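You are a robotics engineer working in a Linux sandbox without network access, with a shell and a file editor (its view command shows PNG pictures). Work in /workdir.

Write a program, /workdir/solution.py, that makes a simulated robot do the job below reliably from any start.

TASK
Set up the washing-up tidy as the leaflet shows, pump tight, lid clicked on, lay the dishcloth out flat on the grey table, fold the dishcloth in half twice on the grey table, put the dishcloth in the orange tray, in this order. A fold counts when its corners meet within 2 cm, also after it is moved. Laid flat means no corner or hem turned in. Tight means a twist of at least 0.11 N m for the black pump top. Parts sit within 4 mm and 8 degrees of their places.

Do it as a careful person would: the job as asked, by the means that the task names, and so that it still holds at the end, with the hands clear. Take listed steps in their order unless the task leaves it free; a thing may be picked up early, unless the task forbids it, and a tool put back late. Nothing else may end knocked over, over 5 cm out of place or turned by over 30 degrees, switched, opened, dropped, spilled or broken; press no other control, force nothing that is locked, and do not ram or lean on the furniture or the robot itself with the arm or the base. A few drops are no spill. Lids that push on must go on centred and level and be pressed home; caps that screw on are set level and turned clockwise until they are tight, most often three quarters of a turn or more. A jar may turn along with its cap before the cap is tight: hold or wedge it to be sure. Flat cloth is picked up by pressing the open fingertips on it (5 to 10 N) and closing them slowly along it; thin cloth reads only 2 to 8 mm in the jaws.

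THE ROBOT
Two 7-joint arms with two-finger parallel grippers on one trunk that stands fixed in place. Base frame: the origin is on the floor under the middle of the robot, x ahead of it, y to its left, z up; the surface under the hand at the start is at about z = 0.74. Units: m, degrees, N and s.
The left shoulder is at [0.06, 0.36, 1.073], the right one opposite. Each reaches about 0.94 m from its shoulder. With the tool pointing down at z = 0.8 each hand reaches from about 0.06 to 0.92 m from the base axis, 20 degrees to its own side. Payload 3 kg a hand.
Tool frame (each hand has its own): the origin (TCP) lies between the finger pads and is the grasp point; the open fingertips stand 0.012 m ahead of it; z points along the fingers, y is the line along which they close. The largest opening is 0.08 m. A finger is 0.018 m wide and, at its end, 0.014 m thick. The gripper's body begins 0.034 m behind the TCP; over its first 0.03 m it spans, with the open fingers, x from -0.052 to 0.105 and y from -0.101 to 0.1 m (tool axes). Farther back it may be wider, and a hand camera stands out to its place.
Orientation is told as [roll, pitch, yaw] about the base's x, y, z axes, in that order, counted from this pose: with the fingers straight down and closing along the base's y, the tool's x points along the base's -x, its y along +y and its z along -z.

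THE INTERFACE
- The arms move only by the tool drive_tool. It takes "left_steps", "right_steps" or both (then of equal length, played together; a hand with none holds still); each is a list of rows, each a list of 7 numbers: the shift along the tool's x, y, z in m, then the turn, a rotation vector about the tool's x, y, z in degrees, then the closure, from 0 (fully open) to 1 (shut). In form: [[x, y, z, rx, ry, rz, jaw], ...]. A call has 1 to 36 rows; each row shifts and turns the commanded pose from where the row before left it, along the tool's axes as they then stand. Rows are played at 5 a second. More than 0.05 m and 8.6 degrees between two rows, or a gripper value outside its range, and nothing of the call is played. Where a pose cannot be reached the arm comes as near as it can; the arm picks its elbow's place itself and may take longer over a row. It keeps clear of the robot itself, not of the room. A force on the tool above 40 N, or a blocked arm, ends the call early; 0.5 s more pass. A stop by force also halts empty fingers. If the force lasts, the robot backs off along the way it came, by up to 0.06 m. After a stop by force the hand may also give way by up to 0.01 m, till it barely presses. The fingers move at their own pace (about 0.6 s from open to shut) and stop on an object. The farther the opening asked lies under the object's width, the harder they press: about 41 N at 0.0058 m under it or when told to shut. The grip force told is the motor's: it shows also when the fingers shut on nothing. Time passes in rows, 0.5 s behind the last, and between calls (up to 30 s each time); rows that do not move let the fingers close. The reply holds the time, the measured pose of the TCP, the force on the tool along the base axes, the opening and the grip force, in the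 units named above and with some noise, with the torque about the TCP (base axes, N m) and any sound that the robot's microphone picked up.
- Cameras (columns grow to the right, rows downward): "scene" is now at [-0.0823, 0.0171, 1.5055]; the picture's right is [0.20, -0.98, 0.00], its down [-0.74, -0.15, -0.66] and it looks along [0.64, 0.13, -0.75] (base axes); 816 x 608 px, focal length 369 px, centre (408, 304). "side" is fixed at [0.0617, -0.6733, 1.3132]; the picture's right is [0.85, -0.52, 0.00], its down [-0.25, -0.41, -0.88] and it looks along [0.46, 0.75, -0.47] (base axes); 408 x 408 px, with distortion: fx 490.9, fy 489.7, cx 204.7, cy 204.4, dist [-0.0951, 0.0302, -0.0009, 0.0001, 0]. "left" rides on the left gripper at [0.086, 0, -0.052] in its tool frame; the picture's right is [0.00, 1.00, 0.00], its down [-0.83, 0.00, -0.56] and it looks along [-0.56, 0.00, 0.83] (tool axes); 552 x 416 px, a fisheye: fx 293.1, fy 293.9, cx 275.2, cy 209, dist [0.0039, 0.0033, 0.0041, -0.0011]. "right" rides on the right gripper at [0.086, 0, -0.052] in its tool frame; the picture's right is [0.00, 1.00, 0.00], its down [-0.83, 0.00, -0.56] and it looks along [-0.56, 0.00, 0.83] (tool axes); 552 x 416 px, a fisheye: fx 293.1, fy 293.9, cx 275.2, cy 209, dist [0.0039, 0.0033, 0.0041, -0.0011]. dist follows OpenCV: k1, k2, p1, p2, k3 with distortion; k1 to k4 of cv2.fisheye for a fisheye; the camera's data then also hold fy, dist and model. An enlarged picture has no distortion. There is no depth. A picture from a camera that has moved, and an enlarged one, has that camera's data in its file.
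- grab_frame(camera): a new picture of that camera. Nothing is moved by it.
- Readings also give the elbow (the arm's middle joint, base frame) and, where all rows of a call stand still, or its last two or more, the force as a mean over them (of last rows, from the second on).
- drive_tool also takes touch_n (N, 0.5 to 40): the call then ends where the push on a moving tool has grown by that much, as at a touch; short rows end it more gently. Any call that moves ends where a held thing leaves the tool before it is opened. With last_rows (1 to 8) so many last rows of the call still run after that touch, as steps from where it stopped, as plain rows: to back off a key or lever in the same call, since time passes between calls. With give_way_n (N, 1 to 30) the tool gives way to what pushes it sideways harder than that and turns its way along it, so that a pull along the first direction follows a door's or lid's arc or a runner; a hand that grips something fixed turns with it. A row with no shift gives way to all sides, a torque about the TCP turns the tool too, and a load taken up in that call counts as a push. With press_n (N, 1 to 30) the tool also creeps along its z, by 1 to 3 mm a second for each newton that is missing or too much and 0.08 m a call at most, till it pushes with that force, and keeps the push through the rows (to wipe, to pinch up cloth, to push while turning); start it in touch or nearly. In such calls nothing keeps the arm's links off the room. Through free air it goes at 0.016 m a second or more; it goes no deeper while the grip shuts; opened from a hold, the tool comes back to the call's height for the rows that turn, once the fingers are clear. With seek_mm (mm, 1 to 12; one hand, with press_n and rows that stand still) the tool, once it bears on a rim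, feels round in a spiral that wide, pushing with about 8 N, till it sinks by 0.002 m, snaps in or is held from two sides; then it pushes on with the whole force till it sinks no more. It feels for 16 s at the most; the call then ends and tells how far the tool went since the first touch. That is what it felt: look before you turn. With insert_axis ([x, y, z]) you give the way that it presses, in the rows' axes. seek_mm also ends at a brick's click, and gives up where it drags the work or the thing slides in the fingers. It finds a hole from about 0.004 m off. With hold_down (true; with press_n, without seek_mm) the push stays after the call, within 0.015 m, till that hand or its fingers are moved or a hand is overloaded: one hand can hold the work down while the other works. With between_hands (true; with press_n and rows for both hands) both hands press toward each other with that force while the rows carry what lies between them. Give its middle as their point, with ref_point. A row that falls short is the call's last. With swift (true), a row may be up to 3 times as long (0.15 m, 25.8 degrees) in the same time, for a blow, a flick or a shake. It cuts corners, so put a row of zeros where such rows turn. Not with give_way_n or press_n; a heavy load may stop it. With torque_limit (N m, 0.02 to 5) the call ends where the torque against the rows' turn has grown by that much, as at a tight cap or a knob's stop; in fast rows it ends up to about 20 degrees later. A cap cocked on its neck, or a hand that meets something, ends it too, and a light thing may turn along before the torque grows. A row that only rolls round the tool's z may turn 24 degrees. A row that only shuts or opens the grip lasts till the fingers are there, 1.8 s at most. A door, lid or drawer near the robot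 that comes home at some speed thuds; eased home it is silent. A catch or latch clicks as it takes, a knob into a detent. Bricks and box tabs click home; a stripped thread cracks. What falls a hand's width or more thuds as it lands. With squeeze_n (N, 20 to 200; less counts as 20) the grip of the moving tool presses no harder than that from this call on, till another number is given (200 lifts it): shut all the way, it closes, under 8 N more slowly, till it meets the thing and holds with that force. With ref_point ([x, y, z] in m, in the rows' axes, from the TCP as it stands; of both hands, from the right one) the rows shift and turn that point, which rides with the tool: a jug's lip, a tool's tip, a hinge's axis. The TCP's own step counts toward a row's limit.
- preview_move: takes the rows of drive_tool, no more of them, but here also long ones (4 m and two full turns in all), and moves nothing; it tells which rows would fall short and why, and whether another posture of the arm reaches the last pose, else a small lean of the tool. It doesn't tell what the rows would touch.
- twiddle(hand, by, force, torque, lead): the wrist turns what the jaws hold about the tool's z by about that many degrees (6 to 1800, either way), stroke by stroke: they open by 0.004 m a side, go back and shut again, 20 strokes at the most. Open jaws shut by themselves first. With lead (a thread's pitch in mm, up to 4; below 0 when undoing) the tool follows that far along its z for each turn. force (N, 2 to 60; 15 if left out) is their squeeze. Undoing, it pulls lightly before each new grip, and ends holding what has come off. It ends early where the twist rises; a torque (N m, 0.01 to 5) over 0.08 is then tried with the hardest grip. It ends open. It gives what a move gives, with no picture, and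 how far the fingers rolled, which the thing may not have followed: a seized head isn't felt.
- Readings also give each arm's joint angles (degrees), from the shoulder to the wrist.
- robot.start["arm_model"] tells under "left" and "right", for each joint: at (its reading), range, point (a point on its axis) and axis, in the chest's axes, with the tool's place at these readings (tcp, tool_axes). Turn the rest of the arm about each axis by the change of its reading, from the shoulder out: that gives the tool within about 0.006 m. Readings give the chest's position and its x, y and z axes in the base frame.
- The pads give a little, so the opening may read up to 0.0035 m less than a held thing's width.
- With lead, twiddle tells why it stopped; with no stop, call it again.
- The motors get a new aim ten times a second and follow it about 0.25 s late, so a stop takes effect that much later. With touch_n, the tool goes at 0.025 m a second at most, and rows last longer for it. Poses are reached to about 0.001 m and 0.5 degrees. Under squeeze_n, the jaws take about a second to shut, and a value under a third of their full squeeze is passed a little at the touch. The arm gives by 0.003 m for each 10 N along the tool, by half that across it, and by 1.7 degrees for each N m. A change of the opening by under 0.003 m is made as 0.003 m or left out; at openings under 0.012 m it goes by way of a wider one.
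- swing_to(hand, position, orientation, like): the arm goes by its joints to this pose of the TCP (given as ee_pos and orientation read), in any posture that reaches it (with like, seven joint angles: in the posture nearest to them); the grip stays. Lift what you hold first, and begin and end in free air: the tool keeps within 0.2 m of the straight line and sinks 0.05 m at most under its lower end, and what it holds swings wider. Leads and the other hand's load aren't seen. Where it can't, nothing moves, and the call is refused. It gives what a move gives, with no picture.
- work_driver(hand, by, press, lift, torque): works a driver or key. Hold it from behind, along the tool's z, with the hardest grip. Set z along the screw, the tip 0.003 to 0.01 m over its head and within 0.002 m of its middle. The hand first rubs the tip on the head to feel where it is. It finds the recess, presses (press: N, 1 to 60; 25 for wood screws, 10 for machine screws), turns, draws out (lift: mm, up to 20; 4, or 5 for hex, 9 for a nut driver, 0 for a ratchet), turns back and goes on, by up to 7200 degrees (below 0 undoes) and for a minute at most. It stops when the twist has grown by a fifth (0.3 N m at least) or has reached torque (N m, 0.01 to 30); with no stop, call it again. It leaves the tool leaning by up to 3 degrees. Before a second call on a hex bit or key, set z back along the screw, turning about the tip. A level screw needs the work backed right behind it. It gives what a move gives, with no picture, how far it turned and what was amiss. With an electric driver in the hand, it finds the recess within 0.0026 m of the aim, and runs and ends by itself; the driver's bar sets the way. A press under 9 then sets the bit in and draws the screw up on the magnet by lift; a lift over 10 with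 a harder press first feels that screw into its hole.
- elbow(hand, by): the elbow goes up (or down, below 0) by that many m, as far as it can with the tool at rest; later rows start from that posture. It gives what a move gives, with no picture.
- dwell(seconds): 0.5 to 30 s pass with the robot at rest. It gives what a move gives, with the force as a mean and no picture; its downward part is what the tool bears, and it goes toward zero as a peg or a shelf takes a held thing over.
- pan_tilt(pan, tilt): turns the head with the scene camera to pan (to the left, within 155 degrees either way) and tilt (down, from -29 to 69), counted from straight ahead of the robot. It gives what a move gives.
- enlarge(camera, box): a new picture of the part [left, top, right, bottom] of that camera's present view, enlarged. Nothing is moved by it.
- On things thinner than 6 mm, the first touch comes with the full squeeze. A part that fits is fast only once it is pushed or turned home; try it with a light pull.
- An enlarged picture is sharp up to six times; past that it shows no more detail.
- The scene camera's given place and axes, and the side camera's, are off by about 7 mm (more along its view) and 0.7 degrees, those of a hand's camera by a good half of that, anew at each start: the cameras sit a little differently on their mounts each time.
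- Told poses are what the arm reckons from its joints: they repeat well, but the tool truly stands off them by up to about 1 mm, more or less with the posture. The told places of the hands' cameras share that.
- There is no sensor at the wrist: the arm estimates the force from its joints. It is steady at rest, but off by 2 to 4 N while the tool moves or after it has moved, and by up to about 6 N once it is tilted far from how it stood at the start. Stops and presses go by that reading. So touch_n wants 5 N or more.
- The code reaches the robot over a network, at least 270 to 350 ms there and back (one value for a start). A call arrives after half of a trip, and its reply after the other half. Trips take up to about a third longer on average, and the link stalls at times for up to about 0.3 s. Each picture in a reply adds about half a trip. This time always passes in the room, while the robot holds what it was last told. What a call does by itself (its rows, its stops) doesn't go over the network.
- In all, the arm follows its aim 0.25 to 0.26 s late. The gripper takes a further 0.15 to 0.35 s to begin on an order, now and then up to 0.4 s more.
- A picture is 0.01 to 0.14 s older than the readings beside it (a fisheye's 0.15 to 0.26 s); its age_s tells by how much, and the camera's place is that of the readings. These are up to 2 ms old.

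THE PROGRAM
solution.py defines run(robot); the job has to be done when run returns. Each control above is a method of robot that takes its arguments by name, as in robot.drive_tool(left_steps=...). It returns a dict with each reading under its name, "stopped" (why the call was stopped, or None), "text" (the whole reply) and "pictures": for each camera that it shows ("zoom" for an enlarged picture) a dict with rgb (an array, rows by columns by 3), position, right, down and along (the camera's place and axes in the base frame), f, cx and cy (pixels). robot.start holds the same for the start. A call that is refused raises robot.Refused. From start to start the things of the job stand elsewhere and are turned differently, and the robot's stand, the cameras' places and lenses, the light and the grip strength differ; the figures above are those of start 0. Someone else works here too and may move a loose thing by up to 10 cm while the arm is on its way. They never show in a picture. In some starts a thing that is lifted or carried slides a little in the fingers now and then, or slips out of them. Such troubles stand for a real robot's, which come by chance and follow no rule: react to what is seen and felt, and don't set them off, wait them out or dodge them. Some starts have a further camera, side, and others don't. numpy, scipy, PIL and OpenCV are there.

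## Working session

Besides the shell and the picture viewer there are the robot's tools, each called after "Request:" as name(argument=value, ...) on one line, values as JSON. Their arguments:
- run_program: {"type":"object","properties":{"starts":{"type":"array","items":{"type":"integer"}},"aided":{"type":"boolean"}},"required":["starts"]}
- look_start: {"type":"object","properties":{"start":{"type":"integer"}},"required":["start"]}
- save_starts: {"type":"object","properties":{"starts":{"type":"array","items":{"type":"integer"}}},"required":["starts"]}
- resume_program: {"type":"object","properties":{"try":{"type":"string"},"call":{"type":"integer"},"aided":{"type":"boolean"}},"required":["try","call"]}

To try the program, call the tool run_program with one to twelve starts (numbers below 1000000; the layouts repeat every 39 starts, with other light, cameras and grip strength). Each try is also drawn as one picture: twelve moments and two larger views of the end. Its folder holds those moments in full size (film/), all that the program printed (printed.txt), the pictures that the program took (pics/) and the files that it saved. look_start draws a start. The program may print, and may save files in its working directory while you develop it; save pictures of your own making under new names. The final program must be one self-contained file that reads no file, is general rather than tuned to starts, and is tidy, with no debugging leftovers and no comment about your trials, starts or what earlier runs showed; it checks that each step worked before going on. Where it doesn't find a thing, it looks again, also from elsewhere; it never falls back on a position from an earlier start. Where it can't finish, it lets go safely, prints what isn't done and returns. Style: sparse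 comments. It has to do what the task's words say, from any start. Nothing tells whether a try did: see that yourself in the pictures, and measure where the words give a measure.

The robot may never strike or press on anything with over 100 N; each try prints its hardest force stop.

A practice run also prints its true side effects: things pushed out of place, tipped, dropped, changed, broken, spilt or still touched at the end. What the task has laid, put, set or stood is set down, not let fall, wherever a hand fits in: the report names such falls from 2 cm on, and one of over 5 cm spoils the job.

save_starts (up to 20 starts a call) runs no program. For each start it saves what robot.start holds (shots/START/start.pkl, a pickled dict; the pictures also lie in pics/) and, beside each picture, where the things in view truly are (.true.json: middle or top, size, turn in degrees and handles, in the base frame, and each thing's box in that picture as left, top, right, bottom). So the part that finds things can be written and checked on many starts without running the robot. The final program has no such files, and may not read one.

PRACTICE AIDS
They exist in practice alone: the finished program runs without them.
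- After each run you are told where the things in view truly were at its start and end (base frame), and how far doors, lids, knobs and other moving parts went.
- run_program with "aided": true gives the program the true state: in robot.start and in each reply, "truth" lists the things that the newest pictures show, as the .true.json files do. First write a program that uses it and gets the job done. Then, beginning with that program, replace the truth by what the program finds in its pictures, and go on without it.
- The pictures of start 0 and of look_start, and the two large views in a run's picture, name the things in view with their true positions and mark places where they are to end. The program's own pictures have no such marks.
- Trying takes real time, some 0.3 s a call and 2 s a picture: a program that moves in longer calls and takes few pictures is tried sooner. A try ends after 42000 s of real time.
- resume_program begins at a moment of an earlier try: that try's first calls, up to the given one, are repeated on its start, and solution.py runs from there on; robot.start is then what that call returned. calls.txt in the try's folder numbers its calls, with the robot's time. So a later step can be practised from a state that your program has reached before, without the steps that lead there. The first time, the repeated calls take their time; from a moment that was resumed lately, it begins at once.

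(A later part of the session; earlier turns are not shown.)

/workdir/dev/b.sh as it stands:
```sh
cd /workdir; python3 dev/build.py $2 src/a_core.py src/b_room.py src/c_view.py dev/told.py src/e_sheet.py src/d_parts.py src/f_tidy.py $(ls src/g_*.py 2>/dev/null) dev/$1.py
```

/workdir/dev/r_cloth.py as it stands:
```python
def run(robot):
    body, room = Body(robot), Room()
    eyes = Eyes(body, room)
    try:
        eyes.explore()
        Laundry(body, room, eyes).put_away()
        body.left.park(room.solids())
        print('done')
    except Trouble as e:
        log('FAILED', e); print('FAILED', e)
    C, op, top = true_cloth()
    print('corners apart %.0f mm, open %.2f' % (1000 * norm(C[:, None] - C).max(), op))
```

```bash
cd /workdir && wc -l src/*.py dev/told.py dev/p5.py dev/r_cloth.py dev/b.sh && cat src/g_laundry.py
```

```text
   437 src/a_core.py
    75 src/b_room.py
    70 src/c_view.py
   299 src/d_parts.py
   153 src/e_sheet.py
   303 src/f_tidy.py
   147 src/g_courses.py
   391 src/g_laundry.py
    47 dev/told.py
    46 dev/p5.py
    12 dev/r_cloth.py
     1 dev/b.sh
  1981 total
# ---------------------------------------------------------------- the dishcloth

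AHEAD, LEFT = heading(0), heading(90)
# How to pinch a corner: how far inside it, at what angle to its bisector, and from what opening.
Nip = namedtuple('Nip', 'depth angle opening')
NIPS = [Nip(0.031, 90, 0.046), Nip(0.02, 0, 0.036), Nip(0.026, 90, 0.056)]
FLIPS = (-90, 90)
HEM_GRIP, CORNER_GRIP = 0.018, 0.026


def pressing(pos, closing, gap):
    return [Mark(pos + 0.034 * UP, closing, 0, gap, 0.025), Mark(pos + 0.0135 * UP, closing, 0, gap, 0.005)]


def pinching(pos, closing, gap):
    way = pressing(pos, closing, gap)
    return way + [way[1]._replace(gap=0.014, pace=0.0023), way[1]._replace(gap=0, pace=0.03), Mark(pos + 0.03 * UP, closing, 0, 0, 0.01)]


def dropping(pos, closing, side):
    low = at_height(pos, TABLE + 0.024)
    return [Mark(low, closing, 0, gap, 0.01) for gap in (0, 0.014, 0.046)] + [Mark(low + (0.02, 0.02 * side, 0.09), closing, 0, 0.046, 0.02)]


def scooping(tip, front, depth, tilt):
    """The lower finger goes under cloth that overhangs the table, turns it up and waits there for the other finger."""
    sine, cosine, overhang = np.sin(np.radians(tilt)), np.cos(np.radians(tilt)), front - tip[0]
    outside, under, top = -overhang - 0.008, min(depth * sine + 0.002 - 0.87 * overhang, -0.003), depth + 0.004 - overhang
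    sunk = min(0.027, 0.078 * sine - 0.014)
    fingertip = [(outside, 0.025, 0.078, 0.025), (outside, -sunk, 0.078, 0.012), (under, -sunk, 0.078, 0.012), (under, -0.01, 0.078, 0.005),
                 (0.6 * under + 0.4 * top, 0.002, 0.078, 0.005), (top, 0.014, 0.06, 0.005), (top, 0.014, 0.014, 0.005), (top, 0.014, 0, 0.03)]
    return [Mark(vec(front + x, tip[1], TABLE + z) + gap / 2 * vec(cosine, 0, sine) - 0.012 * vec(sine, 0, -cosine), 0, tilt, gap, pace)
            for x, z, gap, pace in fingertip]


def landing(goal, tilt, side):
    """Lays a scooped hem down on `goal` and sweeps the rear finger over it."""
    end = goal + (0.012 * np.sin(np.radians(tilt)) - 0.028, 0, 0.028)
    return [Mark(end, 0, -tilt, gap, 0.015) for gap in (0, 0.014, 0.022)] + [
        Mark(end + (0.04, 0, 0.004), 0, -0.8 * tilt, 0.022, 0.012), Mark(end + (0.04, 0.02 * side, 0.08), 0, -0.3 * tilt, 0.022, 0.02)]


def paging(tip, goal, tilt, end_tilt):
    """Carries a scooped hem over to the far one like a page."""
    arc = [(0.14, 0.25, tilt), (0.325, 0.375, 0.6 * tilt), (0.5, 0.41, 0), (0.675, 0.36, -0.6 * end_tilt), (0.81, 0.24, -end_tilt)]
    return [Mark(tip + share * (goal - tip) + height * norm(goal - tip) * UP, 0, angle, 0, 0.02) for share, height, angle in arc]


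def stowing(start, goal, turn, tilt):
    """Lifts the packet by its corner and trails it down so that this corner ends on `goal`."""
    way = [Mark(start + (0.04, 0, 0.08), 0, tilt, 0, 0.025), Mark(start + (0.13, 0, 0.22), 0, 20, 0, 0.025),
           Mark((start + (0.13, 0, 0.22) + goal + 0.21 * heading(turn) + 0.25 * UP) / 2, turn / 2, 20, 0, 0.025)]
    trail = [(0.21, 0.25, 20, 0), (0.2, 0.2, 30, 0), (0.13, 0.14, 35, 0), (0.07, 0.085, 35, 0), (0.024, 0.04, 35, 0),
             (0.024, 0.04, 35, 0.014), (0.024, 0.042, 35, 0.026), (-0.02, 0.055, 35, 0.026), (-0.02, 0.12, 35, 0.026)]
    return way + [Mark(goal + reach * heading(turn) + height * UP, turn, angle, gap, 0.015) for reach, height, angle, gap in trail]


class Laundry:
    """Lays the dishcloth flat, folds it and puts it in the tray, which is slid out of the way meanwhile."""

    def __init__(self, body, room, eyes):
        self.body, self.room, self.eyes, self.crew = body, room, eyes, Crew(body, room)
        self.front, self.lane = room.front, np.clip(room.wall - 0.609, -0.025, 0)
        self.middle = vec(self.front + 0.2, self.lane, TABLE)
        self.centre = room.cloth[:, :3].mean(0)
        # A table close to the robot leaves less room for a tilted hand.
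        self.tilt, self.overhang, self.behind = (35, 0.019, 0.05) if self.front > 0.27 else (23, 0.013, 0.035)
        self.home = None

    def put_away(self):
        self.home = self.eyes.find_tray()
        for attempt in range(4):
            try:
                self.make_room()
                quad = self.lay_flat()
                for step in (self.fold, self.fold, self.stow):
                    quad = np.roll(self.check_shape(self.insist(step, quad)), 1, 0)
                tray = self.room.things['tray']
                if (np.abs((quad - tray.pos) @ tray.axes) > np.array(BOXES['tray']) / 2).any():
                    raise Trouble('the dishcloth is not in the tray')
                return
            except Trouble as trouble:
                log('TROUBLE', trouble)  #DEV
                self.withdraw()
                if attempt == 3:
                    self.move_tray(self.home)
                    raise trouble

    def insist(self, step, quad):
        """Repeats a step that fails, for as long as the cloth keeps its shape."""
        self.quad = quad
        for _ in range(3):
            try:
                return step(self.quad)
            except Trouble as trouble:
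                log('TROUBLE', trouble)  #DEV
                self.withdraw()
                seen = self.look()
                if self.pull_in(seen):
                    seen = self.look()
                self.quad = matched(seen.quad(), self.quad)
                if np.abs(sides_of(self.quad) - sides_of(quad)).max() > 0.01:
                    raise trouble
        raise Trouble('the dishcloth cannot be gripped')

    def withdraw(self):
        for hand in self.crew.hands:
            if hand.pos[2] < TABLE + 0.06 or hand.jaw == 1:
                hand.set_gap(max(hand.gap, 0.03))
                hand.move(at_height(hand.pos, max(hand.pos[2], TABLE + 0.1)))

    def look(self):
        seen = self.eyes.find_cloth(at_height(self.centre, TABLE))
        self.centre = at_height(seen.centre, TABLE)
        return seen

    def make_room(self):
        """Gets the cloth off the tray and the tray to the back of the table."""
        parked = upright((min(self.front + 0.57, 0.945), self.room.wall - 0.789, TABLE), 90)
        for _ in range(3):
            seen, tray = self.look(), self.room.things['tray']
            inside = solids_of('tray', tray)[0](seen.grid[seen.mask > 0] + 0.008 * UP) < -0.004
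            if inside.mean() < 0.003:
                break
            if inside.mean() > 0.25:
                self.drag_out(self.centre + 0.004 * UP)
            else:
                self.slide(self.centre, self.centre + 0.08 * LEFT)
        self.move_tray(parked)

    def move_tray(self, goal):
        """Slides the tray by its near rim, sideways at the front of the table and lengthwise along the counter."""
        crew, hand = self.crew, self.body.right
        for _ in range(4):
            tray = self.eyes.find_tray()
            ahead = [max((sign * pose.axes[:, 1] for sign in (1, -1)), key=lambda a: a[0]) for pose in (tray, goal)]
            (start, end), yaws = (pose.pos - 0.1185 * a + 0.02 * UP for pose, a in zip((tray, goal), ahead)), bearing(np.array(ahead))
            if norm(tray.pos - goal.pos) < 0.012 and abs(yaws[1] - yaws[0]) < 6:
                return
            back = int(end[0] > start[0])
            way = [Mark(start + 0.03 * UP, yaws[0], 0, 0.03, 0.025), Mark(start, yaws[0], 0, 0.03, 0.01), Mark(start, yaws[0], 0, 0, 0.03),
                   Mark(vec(min(start[0], end[0]), (start, end)[back][1], end[2]), yaws[back], 0, 0, 0.02), Mark(end, yaws[1], 0, 0, 0.025),
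                   Mark(end, yaws[1], 0, 0.03, 0.03), Mark(end + 0.1 * UP, yaws[1], 0, 0.03, 0.03)]
            courses = [Course(abs(lean) / 10, steps_of(hand, way, flip, lean)) for flip in FLIPS for lean in (0, -15, 15)]
            plan = crew.alone(lambda _: courses, 'tray', hands=[hand])
            crew.arrive(plan)
            if crew.perform(plan, 1, 2, touch_n=8) or crew.perform(plan, 2, 3) or hand.gap < 0.001:
                crew.back_out(plan)
            else:
                crew.perform(plan, 3)
                self.room.things['tray'] = goal
        raise Trouble('the tray does not go where it should')

    def slide(self, start, end, turn=0.0, gap=0.07):
        """Drags the cloth under the fingertips."""
        def courses(hand):
            way = lambda closing: pressing(start, closing, gap) + [
                Mark(start + share * (end - start) + height * UP, closing + share * turn, 0, gap, 0.012)
                for share, height in ((0.33, 0.0135), (0.67, 0.0135), (1, 0.0135), (1, 0.07))]
            return [Course(0, steps_of(hand, way(closing), 90), closing) for closing in range(-180, 180, 30)]

        log('SLIDE', start[:2].round(3), end[:2].round(3), round(turn)); mark(start, end)  #DEV
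        plan = self.crew.alone(courses)
        self.crew.arrive(plan)
        self.crew.bear(plan, 4, None)
        self.centre = self.centre + (end - start) * (gap > 0)

    def pull_in(self, seen):
        """Slides the cloth onto the table if it hangs over the edge; gives whether it did."""
        overhangs = seen.edge[:, 0].min() < self.front + 0.003
        if overhangs:
            start = vec(max(self.centre[0], self.front + 0.04), self.centre[1:])
            self.slide(start, start + 0.05 * AHEAD)
        return overhangs

    def drag_out(self, pos):
        """Picks the cloth up with one hand and trails it over the free part of the table."""
        stops = [pos + 0.3 * UP, self.middle + (-0.1, 0, 0.33), self.middle + (0.13, 0, 0.04)]

        def courses(hand):
            way = lambda closing: pinching(pos, closing, 0.056) + [Mark(p, closing, 0, 0, 0.03) for p in stops] + dropping(stops[-1], closing, 0)
            return [Course(0, steps_of(hand, way(closing), 90), closing) for closing in range(-180, 180, 30)]

        log('DRAG OUT'); mark(pos, text='drag out')  #DEV
        plan = self.crew.alone(courses, 'tray')
        self.crew.arrive(plan)
        self.crew.bear(plan, 8, 4)
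        self.crew.check_grip(plan, 0.0012, 0.03)
        self.crew.perform(plan, 4)
        self.centre = self.middle

    def lay_flat(self):
        """Spreads the cloth by two corners till it is nearly flat, then turns it over by its near hem till it is quite flat."""
        tugs = turns = misses = 0
        for _ in range(30):
            seen = self.look()
            if turns and seen.share > 0.9 and seen.flaw() < 0.9 + 0.1 * turns:
                return seen.quad()
            try:
                if seen.share > 0.8 and turns < 4 and np.diff(seen.near_side()) > 0.19:
                    turns += 1
                    self.turn_over(seen)
                elif self.pull_in(seen):
                    continue
                elif seen.share < 0.6 and tugs < 2 and self.tug(seen):
                    tugs += 1
                else:
                    tugs = turns = 0
                    self.spread(seen, misses)
            except Trouble as trouble:
                log('TROUBLE', trouble)  #DEV
                misses += 1
                self.withdraw()
        raise Trouble('the dishcloth does not lie flat')

    def tug(self, seen):
        """Draws out the less clear end of the likeliest hem; gives whether there was need."""
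        for _, first, second in seen.hems()[:1]:
            tip, chord = max(first, second, key=lambda tip: tip.misfit), first.pos - second.pos
            start = at_height(tip.pos, TABLE) + 0.016 * heading(tip.inward)
            end = start + 0.06 * unit(unit(start - self.centre) + 0.5 * unit(np.cross(chord, UP)))
            if (tip.misfit > 0.2 or norm(chord) < 0.17) and min(start[0], end[0]) > self.front + 0.03:
                log('TUG %.2f %.2f' % (first.misfit, second.misfit)); mark(first.pos, second.pos, text='tug')  #DEV
                try:
                    self.slide(start, end, gap=0)
                except Trouble:
                    return False
                return True
        return False

    def laying(self, y, drop):
        """Places for a held hem, from which what hangs below it is drawn over the table's edge onto its top."""
        back, end = self.front - self.behind, self.front + 0.016 + drop
        ramp = np.linspace((back, y, TABLE + drop - 0.045), (end - 0.04, y, TABLE + 0.051), 5)
        return [vec(back, y, TABLE + drop + 0.05), *ramp, vec(end, y, TABLE + 0.036)]

    def spread(self, seen, misses):
        hems = [hem for hem in seen.hems() if min(tip.pos[0] for tip in hem[1:]) > self.front + 0.008][:3]
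        first = misses // len(NIPS) % max(len(hems), 1)
        for score, *tips in hems[first:] + hems[:first]:
            for away in (True, False):
                ends = tips if away else tips[::-1]
                if abs(wrap(90 - bearing(ends[0].pos - ends[1].pos))) < 115:
                    try:
                        plan, steps = self.plan_spread(dict(zip(self.crew.hands, ends)), NIPS[misses % len(NIPS)], away)
                    except Trouble:
                        continue
                    log('SPREAD score %.1f' % score, 'away' if away else 'toward', ['%.2f' % t.misfit for t in ends], 'nip', misses % 3); mark(*(t.pos for t in ends), text='spread %.1f' % score)  #DEV
                    return self.hang_and_lay(plan, steps)
        if hems and norm(self.centre - self.middle) > 0.06:
            return self.slide(self.centre, self.middle)
        tip = min(seen.tips(), key=lambda tip: tip.misfit, default=None)
        self.drag_out(at_height(tip.pos, TABLE) + 0.03 * heading(tip.inward) if tip and misses % 2 == 0 else self.centre)

    def plan_spread(self, tips, nip, away):
        """Gives a plan, and a function for its steps once the span between the hands is known."""
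        places = {hand: at_height(tip.pos, TABLE) + nip.depth * heading(tip.inward) for hand, tip in tips.items()}
        bar = places[self.body.left] - places[self.body.right]
        swing, low = wrap(90 - bearing(bar)), places[self.body.right] + bar / 2 + 0.07 * UP
        top = vec(np.clip(low[0] - 0.1 * away, max(self.front + 0.1, 0.42), 0.62), self.lane, TABLE + 0.37)

        def steps(hand, style, span=0.29, drop=0.305):
            (flip, skew, lean, end_lean), inward = style, tips[hand].inward
            start, arm = inward + nip.angle + skew, hand.side * unit(bar) * max(0.46 * norm(bar), 0.1)
            turn = swing + wrap((180 + 45 * hand.side if away else -45 * hand.side) - inward - swing) - skew
            way = pinching(places[hand], start, nip.opening)
            way += [Mark(low + s * (top - low) + spin(s * swing * UP) @ arm, start + s * turn, 0, 0, 0.045 if s else 0.01) for s in np.linspace(0, 1, 7)]
            way += [Mark(top + hand.side * span / 2 * LEFT, start + turn, 0, 0, 0.0035)]
            way += [Mark(pos, start + turn, 0, 0, 0.03) for pos in self.laying(self.lane + hand.side * span / 2, drop)]
            way += dropping(way[-1].pos, start + turn, hand.side)
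            return steps_of(hand, way, flip, np.interp(range(len(way)), [5, 11], [lean, end_lean]))

        leans = [(0, 0), (0, -15), (0, 15), (-15, 0), (15, 0), (-15, -15), (15, 15), (-25, -15), (25, 15)]
        styles = [(flip, skew, *lean) for flip in FLIPS for skew in (0, -20, 20) for lean in leans]
        courses = lambda hand: [Course(abs(s[1]) / 15 + abs(s[2]) / 15 + abs(s[3]) / 30, steps(hand, s), s) for s in styles]
        return self.crew.together(courses), steps

    def hang_and_lay(self, plan, steps):
        crew, (left, right) = self.crew, self.crew.hands
        crew.arrive(plan)
        crew.bear(plan, 8, 4)
        crew.check_grip(plan, 0.0012, 0.0065)
        crew.perform(plan, 4, 5)
        if crew.perform(plan, 5, 6, **({'touch_n': 7} if norm(left.pos - right.pos) < 0.2 else {})):
            crew.back_out(plan)
            raise Trouble('the two grips are too close along the cloth')
        crew.perform(plan, 6, 12)
        if min(left.gap, right.gap) > 0.0008 and norm(left.pos - right.pos) < 0.32:
            crew.play({hand: steps(hand, course.tag, 0.33)[12:13] for hand, course in plan.items()}, touch_n=5)
        span = norm(left.pos - right.pos) - 0.004
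        log('   SPAN %.3f' % span, left.gap, right.gap)  #DEV
        crew.play({hand: steps(hand, course.tag, span, CLOTH[int(span < 0.26)] - 0.025)[13:] for hand, course in plan.items()})
        self.centre = self.middle

    def offer(self, quad, count, y, overhang):
        """Slides the cloth till its first one or two corners hang over the table's edge; gives its corners."""
        opposite = [2] if count == 1 else [3, 2]
        lengths, goal = norm(quad[opposite] - quad[:count]), vec(self.front - overhang, y, TABLE)
        for _ in range(6):
            turn = -bearing(quad[2] - quad[0] if count == 1 else np.cross(quad[0] - quad[1], UP))
            centre, point = quad.mean(0), quad[:count].mean(0)
            told_offer(quad, count, goal)  #DEV
            if np.abs(quad[:count, 0] - goal[0]).max() < 0.004 and abs(point[1] - y) < 0.015 and abs(turn) < 8:
                return quad
            end = goal + spin(turn * UP) @ (centre - point)
            self.slide(centre, end + 0.003 * unit(end - centre), turn)
            self.quad = quad = matched(self.look().quad(), quad @ spin(turn * UP).T)
            # What droops looks shorter than it is.
            seen = quad[:count] - quad[opposite]
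            quad[:count] += np.clip(lengths - norm(seen), 0, np.maximum(self.front - quad[:count, 0], 0) / 2)[:, None] * unit(seen)
        raise Trouble('the dishcloth does not slide to the edge of the table')

    def scoop_and_go(self, plan, least):
        crew = self.crew
        crew.arrive(plan)
        if crew.perform(plan, 1, 3, touch_n=10):
            crew.back_out(plan)
            raise Trouble('a finger has met something at the edge of the table')
        crew.perform(plan, 3, 8)
        crew.check_grip(plan, least, 0.012)
        crew.perform(plan, 8)

    def hem_courses(self, hand, tip, goal, arc):
        """Courses that scoop the hem at `tip`, follow arc(end tilt) and land it on `goal`."""
        ways = {tilt: scooping(tip, self.front, HEM_GRIP, self.tilt) + arc(tilt) + landing(goal, tilt, hand.side) for tilt in (25, 15, 5, -5)}
        return [Course(abs(lean) / 15 + (25 - tilt) / 10, steps_of(hand, way, flip, lean), (flip, lean, tilt))
                for tilt, way in ways.items() for flip in FLIPS for lean in (0, -12, 12, -24, 24)]

    def turn_over(self, seen):
        """Hangs the cloth from its near hem and lays it down again."""
        quad = seen.quad()
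        reach, length = seen.near_side() + (0.025, -0.025), CLOTH[int(sides_of(quad)[0] < 0.295)]
        log('TURN OVER', reach.round(3), length); mark(text='turn over')  #DEV
        quad = self.offer(quad, 2, self.lane, self.overhang)
        tips = dict(zip(self.crew.hands, quad[0] + reach[:, None] * unit(quad[1] - quad[0])))

        def courses(hand):
            stops = self.laying(tips[hand][1], length - 0.023)[:-1]
            arc = lambda tilt: [Mark(tips[hand] + (0.035, 0, 0.14), 0, self.tilt / 2, 0, 0.025)] + [
                Mark(pos, 0, -share * tilt, 0, 0.03) for pos, share in zip(stops, (0, 0, 0.2, 0.5, 0.8, 1))]
            return self.hem_courses(hand, tips[hand], vec(self.front + 0.016 + length, tips[hand][1], TABLE), arc)

        self.scoop_and_go(self.crew.together(courses), 0.0012)
        self.centre = self.middle

    def fold(self, quad):
        """Folds the side from the first to the second corner onto the one opposite; gives where the corners should then be."""
        log('FOLD'); mark(text='fold')  #DEV
        quad = self.offer(quad, 2, self.lane, self.overhang)
        near, far = quad[:2], quad[:1:-1]

        def courses(hand, inset):
            tip, goal = (side.mean(0) + hand.side * inset * unit(side[0] - side[1]) for side in (near, far))
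            return self.hem_courses(hand, tip, goal, lambda tilt: paging(tip, goal, self.tilt, tilt))

        try:
            plan = self.crew.together(lambda hand: courses(hand, max(sides_of(quad)[0] / 2 - 0.025, 0.053)))
        except Trouble:
            plan = self.crew.alone(lambda hand: courses(hand, 0))
        self.scoop_and_go(plan, 0.0012)
        return np.vstack([(near + far) / 2, quad[2:]])

    def check_shape(self, model):
        """The cloth's corners, if it has the model's shape."""
        self.centre = model.mean(0)
        seen = self.look()
        quad = matched(seen.quad(), model)
        errors = sides_of(quad) - sides_of(model)
        log('   SHAPE sides', np.round(sides_of(quad) * 1000), 'errors', np.round(errors * 1000), 'moved', np.round((quad - model)[:, :2] * 1000).tolist(), 'fill %.2f' % (seen.share * CLOTH.prod() / np.prod(sides_of(quad)) ** 0.5))  #DEV
        if np.abs(errors).max() > 0.012:
            raise Trouble('the corners of the dishcloth do not meet')
        return quad

    def stow(self, quad):
        """Takes the packet by its first corner, where all four of the cloth's lie, and lays it in the tray."""
        log('STOW'); mark(text='stow')  #DEV
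        shape = (quad - quad[0]) @ spin(-bearing(quad[2] - quad[0]) * UP).T
        others = solids_of('tray', self.home) + self.room.solids('cloth', 'tray')[1:]
        ys = self.lane + np.arange(-0.04, 0.2, 0.01)
        rooms = np.array([clearance(others, balls(np.linspace(shape, np.roll(shape, 1, 0), 8).reshape(-1, 3) + (self.front - 0.027, y, TABLE + 0.01))) for y in ys])
        quad = self.offer(quad, 1, ys[np.minimum(rooms, 0.04).argmax()], 0.008 + self.overhang)
        self.move_tray(self.home)
        tray, sides = self.room.things['tray'], quad[[1, 3]] - quad[0]
        turns = [wrap(bearing(sign * tray.axes[:, 1]) - bearing(max(sides, key=norm))) for sign in (1, -1)]
        models = {turn: tray.pos + (quad - quad.mean(0)) @ spin(turn * UP).T for turn in turns}
        start = scooping(quad[0], self.front, CORNER_GRIP, self.tilt)
        plan = self.crew.alone(lambda hand: [
            Course(abs(turn) / 90 + abs(lean) / 15, steps_of(hand, start + stowing(start[-1].pos, model[0], turn, self.tilt), flip, lean), turn)
            for turn, model in models.items() for flip in FLIPS for lean in (0, -12, 12)], 'tray')
        self.scoop_and_go(plan, 0.0035)
        return models[next(iter(plan.values())).tag]
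```

```bash
cd /workdir && cat src/g_courses.py && cat dev/p5.py && cat dev/b.sh && cat dev/r_cloth.py
```

```text
# ---------------------------------------------------------------- courses for one hand or both

# A way is a list of marks; the jaws close along the bearing `closing`, and `pace` is the length of a row.
Mark = namedtuple('Mark', 'pos closing tilt gap pace')
Step = namedtuple('Step', 'pos axes gap pace')
Course = namedtuple('Course', 'cost steps tag station', defaults=[None, None])
AWKWARD = 19


def steps_of(hand, way, flip, lean=0.0):
    """The fingertips tilt toward the closing bearing and lean to its left; high up, they also lean to keep the wrist in easy reach."""
    pos, closing, tilt, gap, pace = (np.array(column, float) for column in zip(*way))
    ahead, height = heading(closing), pos[:, 2] - TABLE
    axes = spin(tilt[:, None] * np.cross(ahead, UP)) @ spin((lean * ahead.T).T) @ spin((closing + flip)[:, None] * UP) @ tool_axes(0)
    wrist = pos - 0.207 * axes[..., 2] - hand.chain.points[0]
    excess = np.clip(norm(wrist) - 0.755, 0, 0.1) - np.clip(0.29 - norm(wrist[:, :2]), 0, 0.1)
    ease = 300 * excess * np.clip((height - 0.05) / 0.05, 0, 1) * (gap == 0)
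    return list(map(Step, pos, spin(ease[:, None] * unit(np.cross(wrist, UP))) @ axes, gap, pace))


def refined(pos, axes):
    """Paths (first index) with poses put in so that no step is long, and where the given poses now are."""
    more, given = [(pos[0], axes[0])], [0]
    for i in range(len(pos) - 1):
        shift, turn = pos[i + 1] - pos[i], spin_of(axes[i + 1] @ np.swapaxes(axes[i], -1, -2))
        count = int(np.ceil(max(norm(shift).max() / 0.05, norm(turn).max() / 12) - 0.001))
        more += [(pos[i] + n / count * shift, spin(n / count * turn) @ axes[i]) for n in range(1, count + 1)]
        given.append(len(more) - 1)
    return *map(np.array, zip(*more)), np.array(given)


class Crew:
    """Chooses among courses and plays them. A plan gives a course for each hand that takes part."""

    def __init__(self, body, room):
        self.body, self.room, self.hands = body, room, (body.left, body.right)

    def rank(self, hand, courses, without):
        """The courses that the arm follows best, their costs, and the room that they take at each step."""
        level, *solids = self.room.solids('cloth', *without)
        gap = courses[0].steps[0].gap
        options = [(c.steps[0].pos, c.steps[0].axes, c.cost, n) for n, c in enumerate(courses)]
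        stations = hand.stations(options, [level] + solids, gap, 0.05, alone=True, keep=len(options))
        if not stations:
            raise Trouble(f'the {hand.name} hand cannot get there')
        poses = [[(s.above, s.axes)] + courses[s.tag].steps for s in stations]
        pos, axes, given = refined(*(np.array([[pose[i] for pose in row] for row in poses]).swapaxes(0, 1) for i in range(2)))
        q, fine = hand.chain.follow(np.array([s.q for s in stations]), pos, axes)
        cost = (np.array([s.cost for s in stations]) + np.maximum(20 - hand.chain.leeway(q).min(0), 0) / 10
                + np.maximum(50 - q[..., 3].min(0), 0) / 6 + 40 * ~fine.all(0))
        order = np.argsort(cost)
        keep = order[np.sort(np.unique([stations[i].tag for i in order], return_index=True)[1])][:48]
        q, pos, axes = q[:, keep], pos[:, keep], axes[:, keep]
        table = box(vec(self.room.front + 0.5, 0, TABLE - 0.1), (1, 2, 0.2))
        room = np.min([clearance(solids + [table], hand.chain.spheres(q)) / 2, clearance(solids + [table], carried(PALM, pos, axes)),
                       clearance(solids, carried(finger_spheres(gap), pos, axes))], (0, 1))
        ranked = [courses[stations[i].tag]._replace(station=stations[i]) for i in keep]
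        return ranked, cost[keep] + crowding(room) + 40 * (room < 0.003), hand.hull(q[given])

    def together(self, courses, *without):
        """The cheapest plan for both hands, from a function that lists a hand's courses."""
        (lefts, left_costs, left_hulls), (rights, right_costs, right_hulls) = (self.rank(hand, courses(hand), without) for hand in self.hands)
        apart = np.array([separation(left_hulls[:, i, None], right_hulls).min(0) for i in range(len(lefts))])
        costs = left_costs[:, None] + right_costs + crowding(apart / 2) + 40 * (apart < 0.004)
        i, j = np.unravel_index(costs.argmin(), costs.shape)
        log('   PLAN both %.1f' % costs[i, j], lefts[i].tag, rights[j].tag, 'apart %.3f' % apart[i, j])  #DEV
        if costs[i, j] > AWKWARD:
            raise Trouble('the hands cannot do that together')
        return dict(zip(self.hands, (lefts[i], rights[j])))

    def alone(self, courses, *without, hands=None):
        best = AWKWARD, None
        for hand in hands or self.hands:
            try:
                ranked, costs, _ = self.rank(hand, courses(hand), without)
            except Trouble:
                continue
            if costs.min() < best[0]:
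                best = costs.min(), {hand: ranked[costs.argmin()]}
        if not best[1]:
            raise Trouble('neither hand can do that')
        log('   PLAN %s %.1f' % (next(iter(best[1])).name, best[0]), next(iter(best[1].values())).tag)  #DEV
        return best[1]

    def arrive(self, plan):
        """The hands come one after the other, a little wide of their places, and then to their first steps."""
        self.body.play({hand: [(*hand.aim, 1 - course.steps[0].gap / OPEN)] for hand, course in plan.items()})
        middle, hands = np.mean([course.station.pos for course in plan.values()], 0), list(plan)[::-1]
        hands[0].other.park(self.room.solids())
        for hand in hands:
            station = plan[hand].station
            aside = station.above + 0.04 * unit(at_height(station.pos - middle, 0)) + 0.02 * UP
            q = hand.chain.approach(station.q, aside, station.axes, 5)
            if norm(hand.chain.pose(q)[0] - aside) < 0.001 and q[3] > 30 and hand.chain.leeway(q) > 3:
                station = station._replace(above=aside, q=q)
            hand.swing([station], self.room.solids())
        self.play({hand: [c.steps[0]._replace(pos=c.station.above), c.steps[0]] for hand, c in plan.items()})

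    def play(self, steps, **options):
        """Gives whether a touch has ended the steps; where the cloth slips out, they go on."""
        paths = {hand: [(*hand.aim, hand.jaw)] for hand in steps}
        for goals in zip(*steps.values()):
            goals = dict(zip(steps, goals))
            count = max(max(len(hand.path(goal.pos, goal.axes, goal.pace, 8.0, start=paths[hand][-1])),
                            abs(OPEN * (1 - paths[hand][-1][2]) - goal.gap) / (2 * goal.pace)) for hand, goal in goals.items())
            for hand, goal in goals.items():
                poses = hand.path(goal.pos, goal.axes, 1, 180, round(count), paths[hand][-1])
                jaws = np.linspace(paths[hand][-1][2], 1 - goal.gap / OPEN, len(poses) + 1)[1:]
                paths[hand] += [(pos, axes, jaw) for (pos, axes, _), jaw in zip(poses, jaws)]
        stopped = self.body.play({hand: path[1:] for hand, path in paths.items()}, **options)['stopped'] or ''
        if 'left the tool' in stopped:
            log('   SLIP')  #DEV
            for hand in steps:
                hand.jaw = 1.0
            done = 1 + np.argmin([norm(step.pos - hand.pos) + 10 * step.gap for step in steps[hand]])
            return done < len(steps[hand]) and self.play({hand: rest[done:] for hand, rest in steps.items()}, **options)
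        if stopped and 'touch_n' not in options:
            raise Trouble('a hand was stopped: ' + stopped)
        return bool(stopped)

    def perform(self, plan, first, last=None, **options):
        return self.play({hand: course.steps[first:last] for hand, course in plan.items()}, **options)

    def bear(self, plan, force, last):
        """Goes down to the second step till each hand bears with about that force, and on to the last step at that height."""
        rest = {hand: hand.force[2] for hand in plan}
        sinks = {hand: 0.7 * GIVE * force - 0.009 * norm(hand.axes[:2, 2]) for hand in plan}
        lowered = lambda hand, steps: [step._replace(pos=step.pos - sinks[hand] * UP) for step in steps]
        for _ in range(4):
            self.play({hand: lowered(hand, course.steps[1:2] * 2) for hand, course in plan.items()})
            missing = {hand: force - (hand.force[2] - rest[hand] + (hand.pos[2] - hand.aim.pos[2]) / GIVE) / 2 for hand in plan}
            if max(map(abs, missing.values())) < 0.3 * force + 0.5:
                break
            sinks = {hand: sinks[hand] + GIVE * missing[hand] for hand in plan}
        self.play({hand: lowered(hand, course.steps[2:last]) for hand, course in plan.items()})

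    def check_grip(self, plan, least, most):
        """Backs out unless the jaws of each hand are between these openings."""
        if any(hand.gap > most for hand in plan):
            self.body.play({hand: hand.path(count=3) for hand in plan})
        log('   HELD', [hand.gap for hand in plan])  #DEV
        if not all(least < hand.gap < most for hand in plan):
            self.back_out(plan)
            raise Trouble('the grip has missed')

    def back_out(self, plan):
        self.play({hand: [c.steps[0]._replace(pos=pos) for pos in (hand.pos, c.steps[0].pos, c.station.above)] for hand, c in plan.items()})
"""Planning of the cloth steps on the saved layouts, with an ideal cloth."""
from p1 import *
class F3(Fake):
    def reply(s):
        r=Fake.reply(s)
        for n in ('left','right'):
            if s.gap[n]<0.001: r[n+'_finger_gap']=0.004
        return r
class Seen:
    def __init__(s,q): s.q=q; s.centre=q.mean(0); s.edge=q; s.share=1
    def quad(s):
        q=s.q[np.argsort(bearing(s.q-s.q.mean(0)))]; return np.roll(q,-(np.roll(q,-1,0)-q)[:,1].argmin(),0).copy()
    def near_side(s): return np.array([0,sides_of(s.quad())[0]])
class E(Eyes):
    def look(s,wide=False): return None
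    def find_tray(s):
        s.visit(s.room.things['tray'].pos,0.5,(0,10,20,30,40,50),-45+np.array([0,15,-15,30,-30])); return s.room.things['tray']
    def find_cloth(s,centre):
        s.visit(centre,0.47,(0,10,20,30)); q=s.q
        s.room.cloth=balls(np.linspace(np.linspace(q[0],q[1],8),np.linspace(q[3],q[2],8),8).reshape(-1,3)+.011*UP,.02); return Seen(q)
class L(Laundry):
    def slide(s,start,end,turn=0.0,gap=0.07):
        Laundry.slide(s,start,end,turn,gap); s.eyes.q=end-0.003*unit(end-start)+(s.eyes.q-start)@spin(turn*UP).T
def assembled(n):
    room=layout(n)
    for name in PARTS:
        room.things[name]=upright(room.seat(name),bearing(room.things['base'].axes[:,0])-90); room.fitted.append(name)
    return room
def rect(front,y,length,width,yaw=0):
    return vec(front+.016+length/2,y,TABLE)+np.array([(-1,1,0),(-1,-1,0),(1,-1,0),(1,1,0)])*(length/2,width/2,0)@spin(yaw*UP).T
if __name__=='__main__':
  mod.trace=lambda *a:None
  out=[]
  mod.log=lambda *a: out.append(' '.join(map(str,a)).replace('   PLAN ','').replace('np.float64','').replace(', ',',')) if 'PLAN' in str(a[0]) and ('both' in a[0] or float(a[0].split()[-1])>4) else None
  for n in map(int,sys.argv[1:]):
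   for length,width in (CLOTH[::-1],CLOTH):
    f=F3(n); body=Body(f); room=assembled(n); eyes=E(body,room); job=L(body,room,eyes); t0=time.process_time(); out.clear()
    try:
        job.home=eyes.find_tray()
        job.move_tray(upright((min(job.front+0.57,0.945),room.wall-0.789,TABLE),90))
        eyes.q=rect(room.front,job.lane,length,width,3); job.centre=job.middle
        out.append('T'); job.turn_over(job.look()); quad=eyes.q=rect(room.front,job.lane,length,width)
        for step in (job.fold,job.fold,job.stow):
            out.append(step.__name__[0].upper()); eyes.q=step(quad); quad=np.roll(job.check_shape(eyes.q),1,0)
    except Trouble as e: out.append('!!! %s'%e)
    print(n,'%.2f'%room.front,length,'t %.0f cpu %.0f'%(f.t,time.process_time()-t0),' | '.join(out),flush=True)
cd /workdir; python3 dev/build.py $2 src/a_core.py src/b_room.py src/c_view.py dev/told.py src/e_sheet.py src/d_parts.py src/f_tidy.py $(ls src/g_*.py 2>/dev/null) dev/$1.py
def run(robot):
    body, room = Body(robot), Room()
    eyes = Eyes(body, room)
    try:
        eyes.explore()
        Laundry(body, room, eyes).put_away()
        body.left.park(room.solids())
        print('done')
    except Trouble as e:
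        log('FAILED', e); print('FAILED', e)
    C, op, top = true_cloth()
    print('corners apart %.0f mm, open %.2f' % (1000 * norm(C[:, None] - C).max(), op))
```

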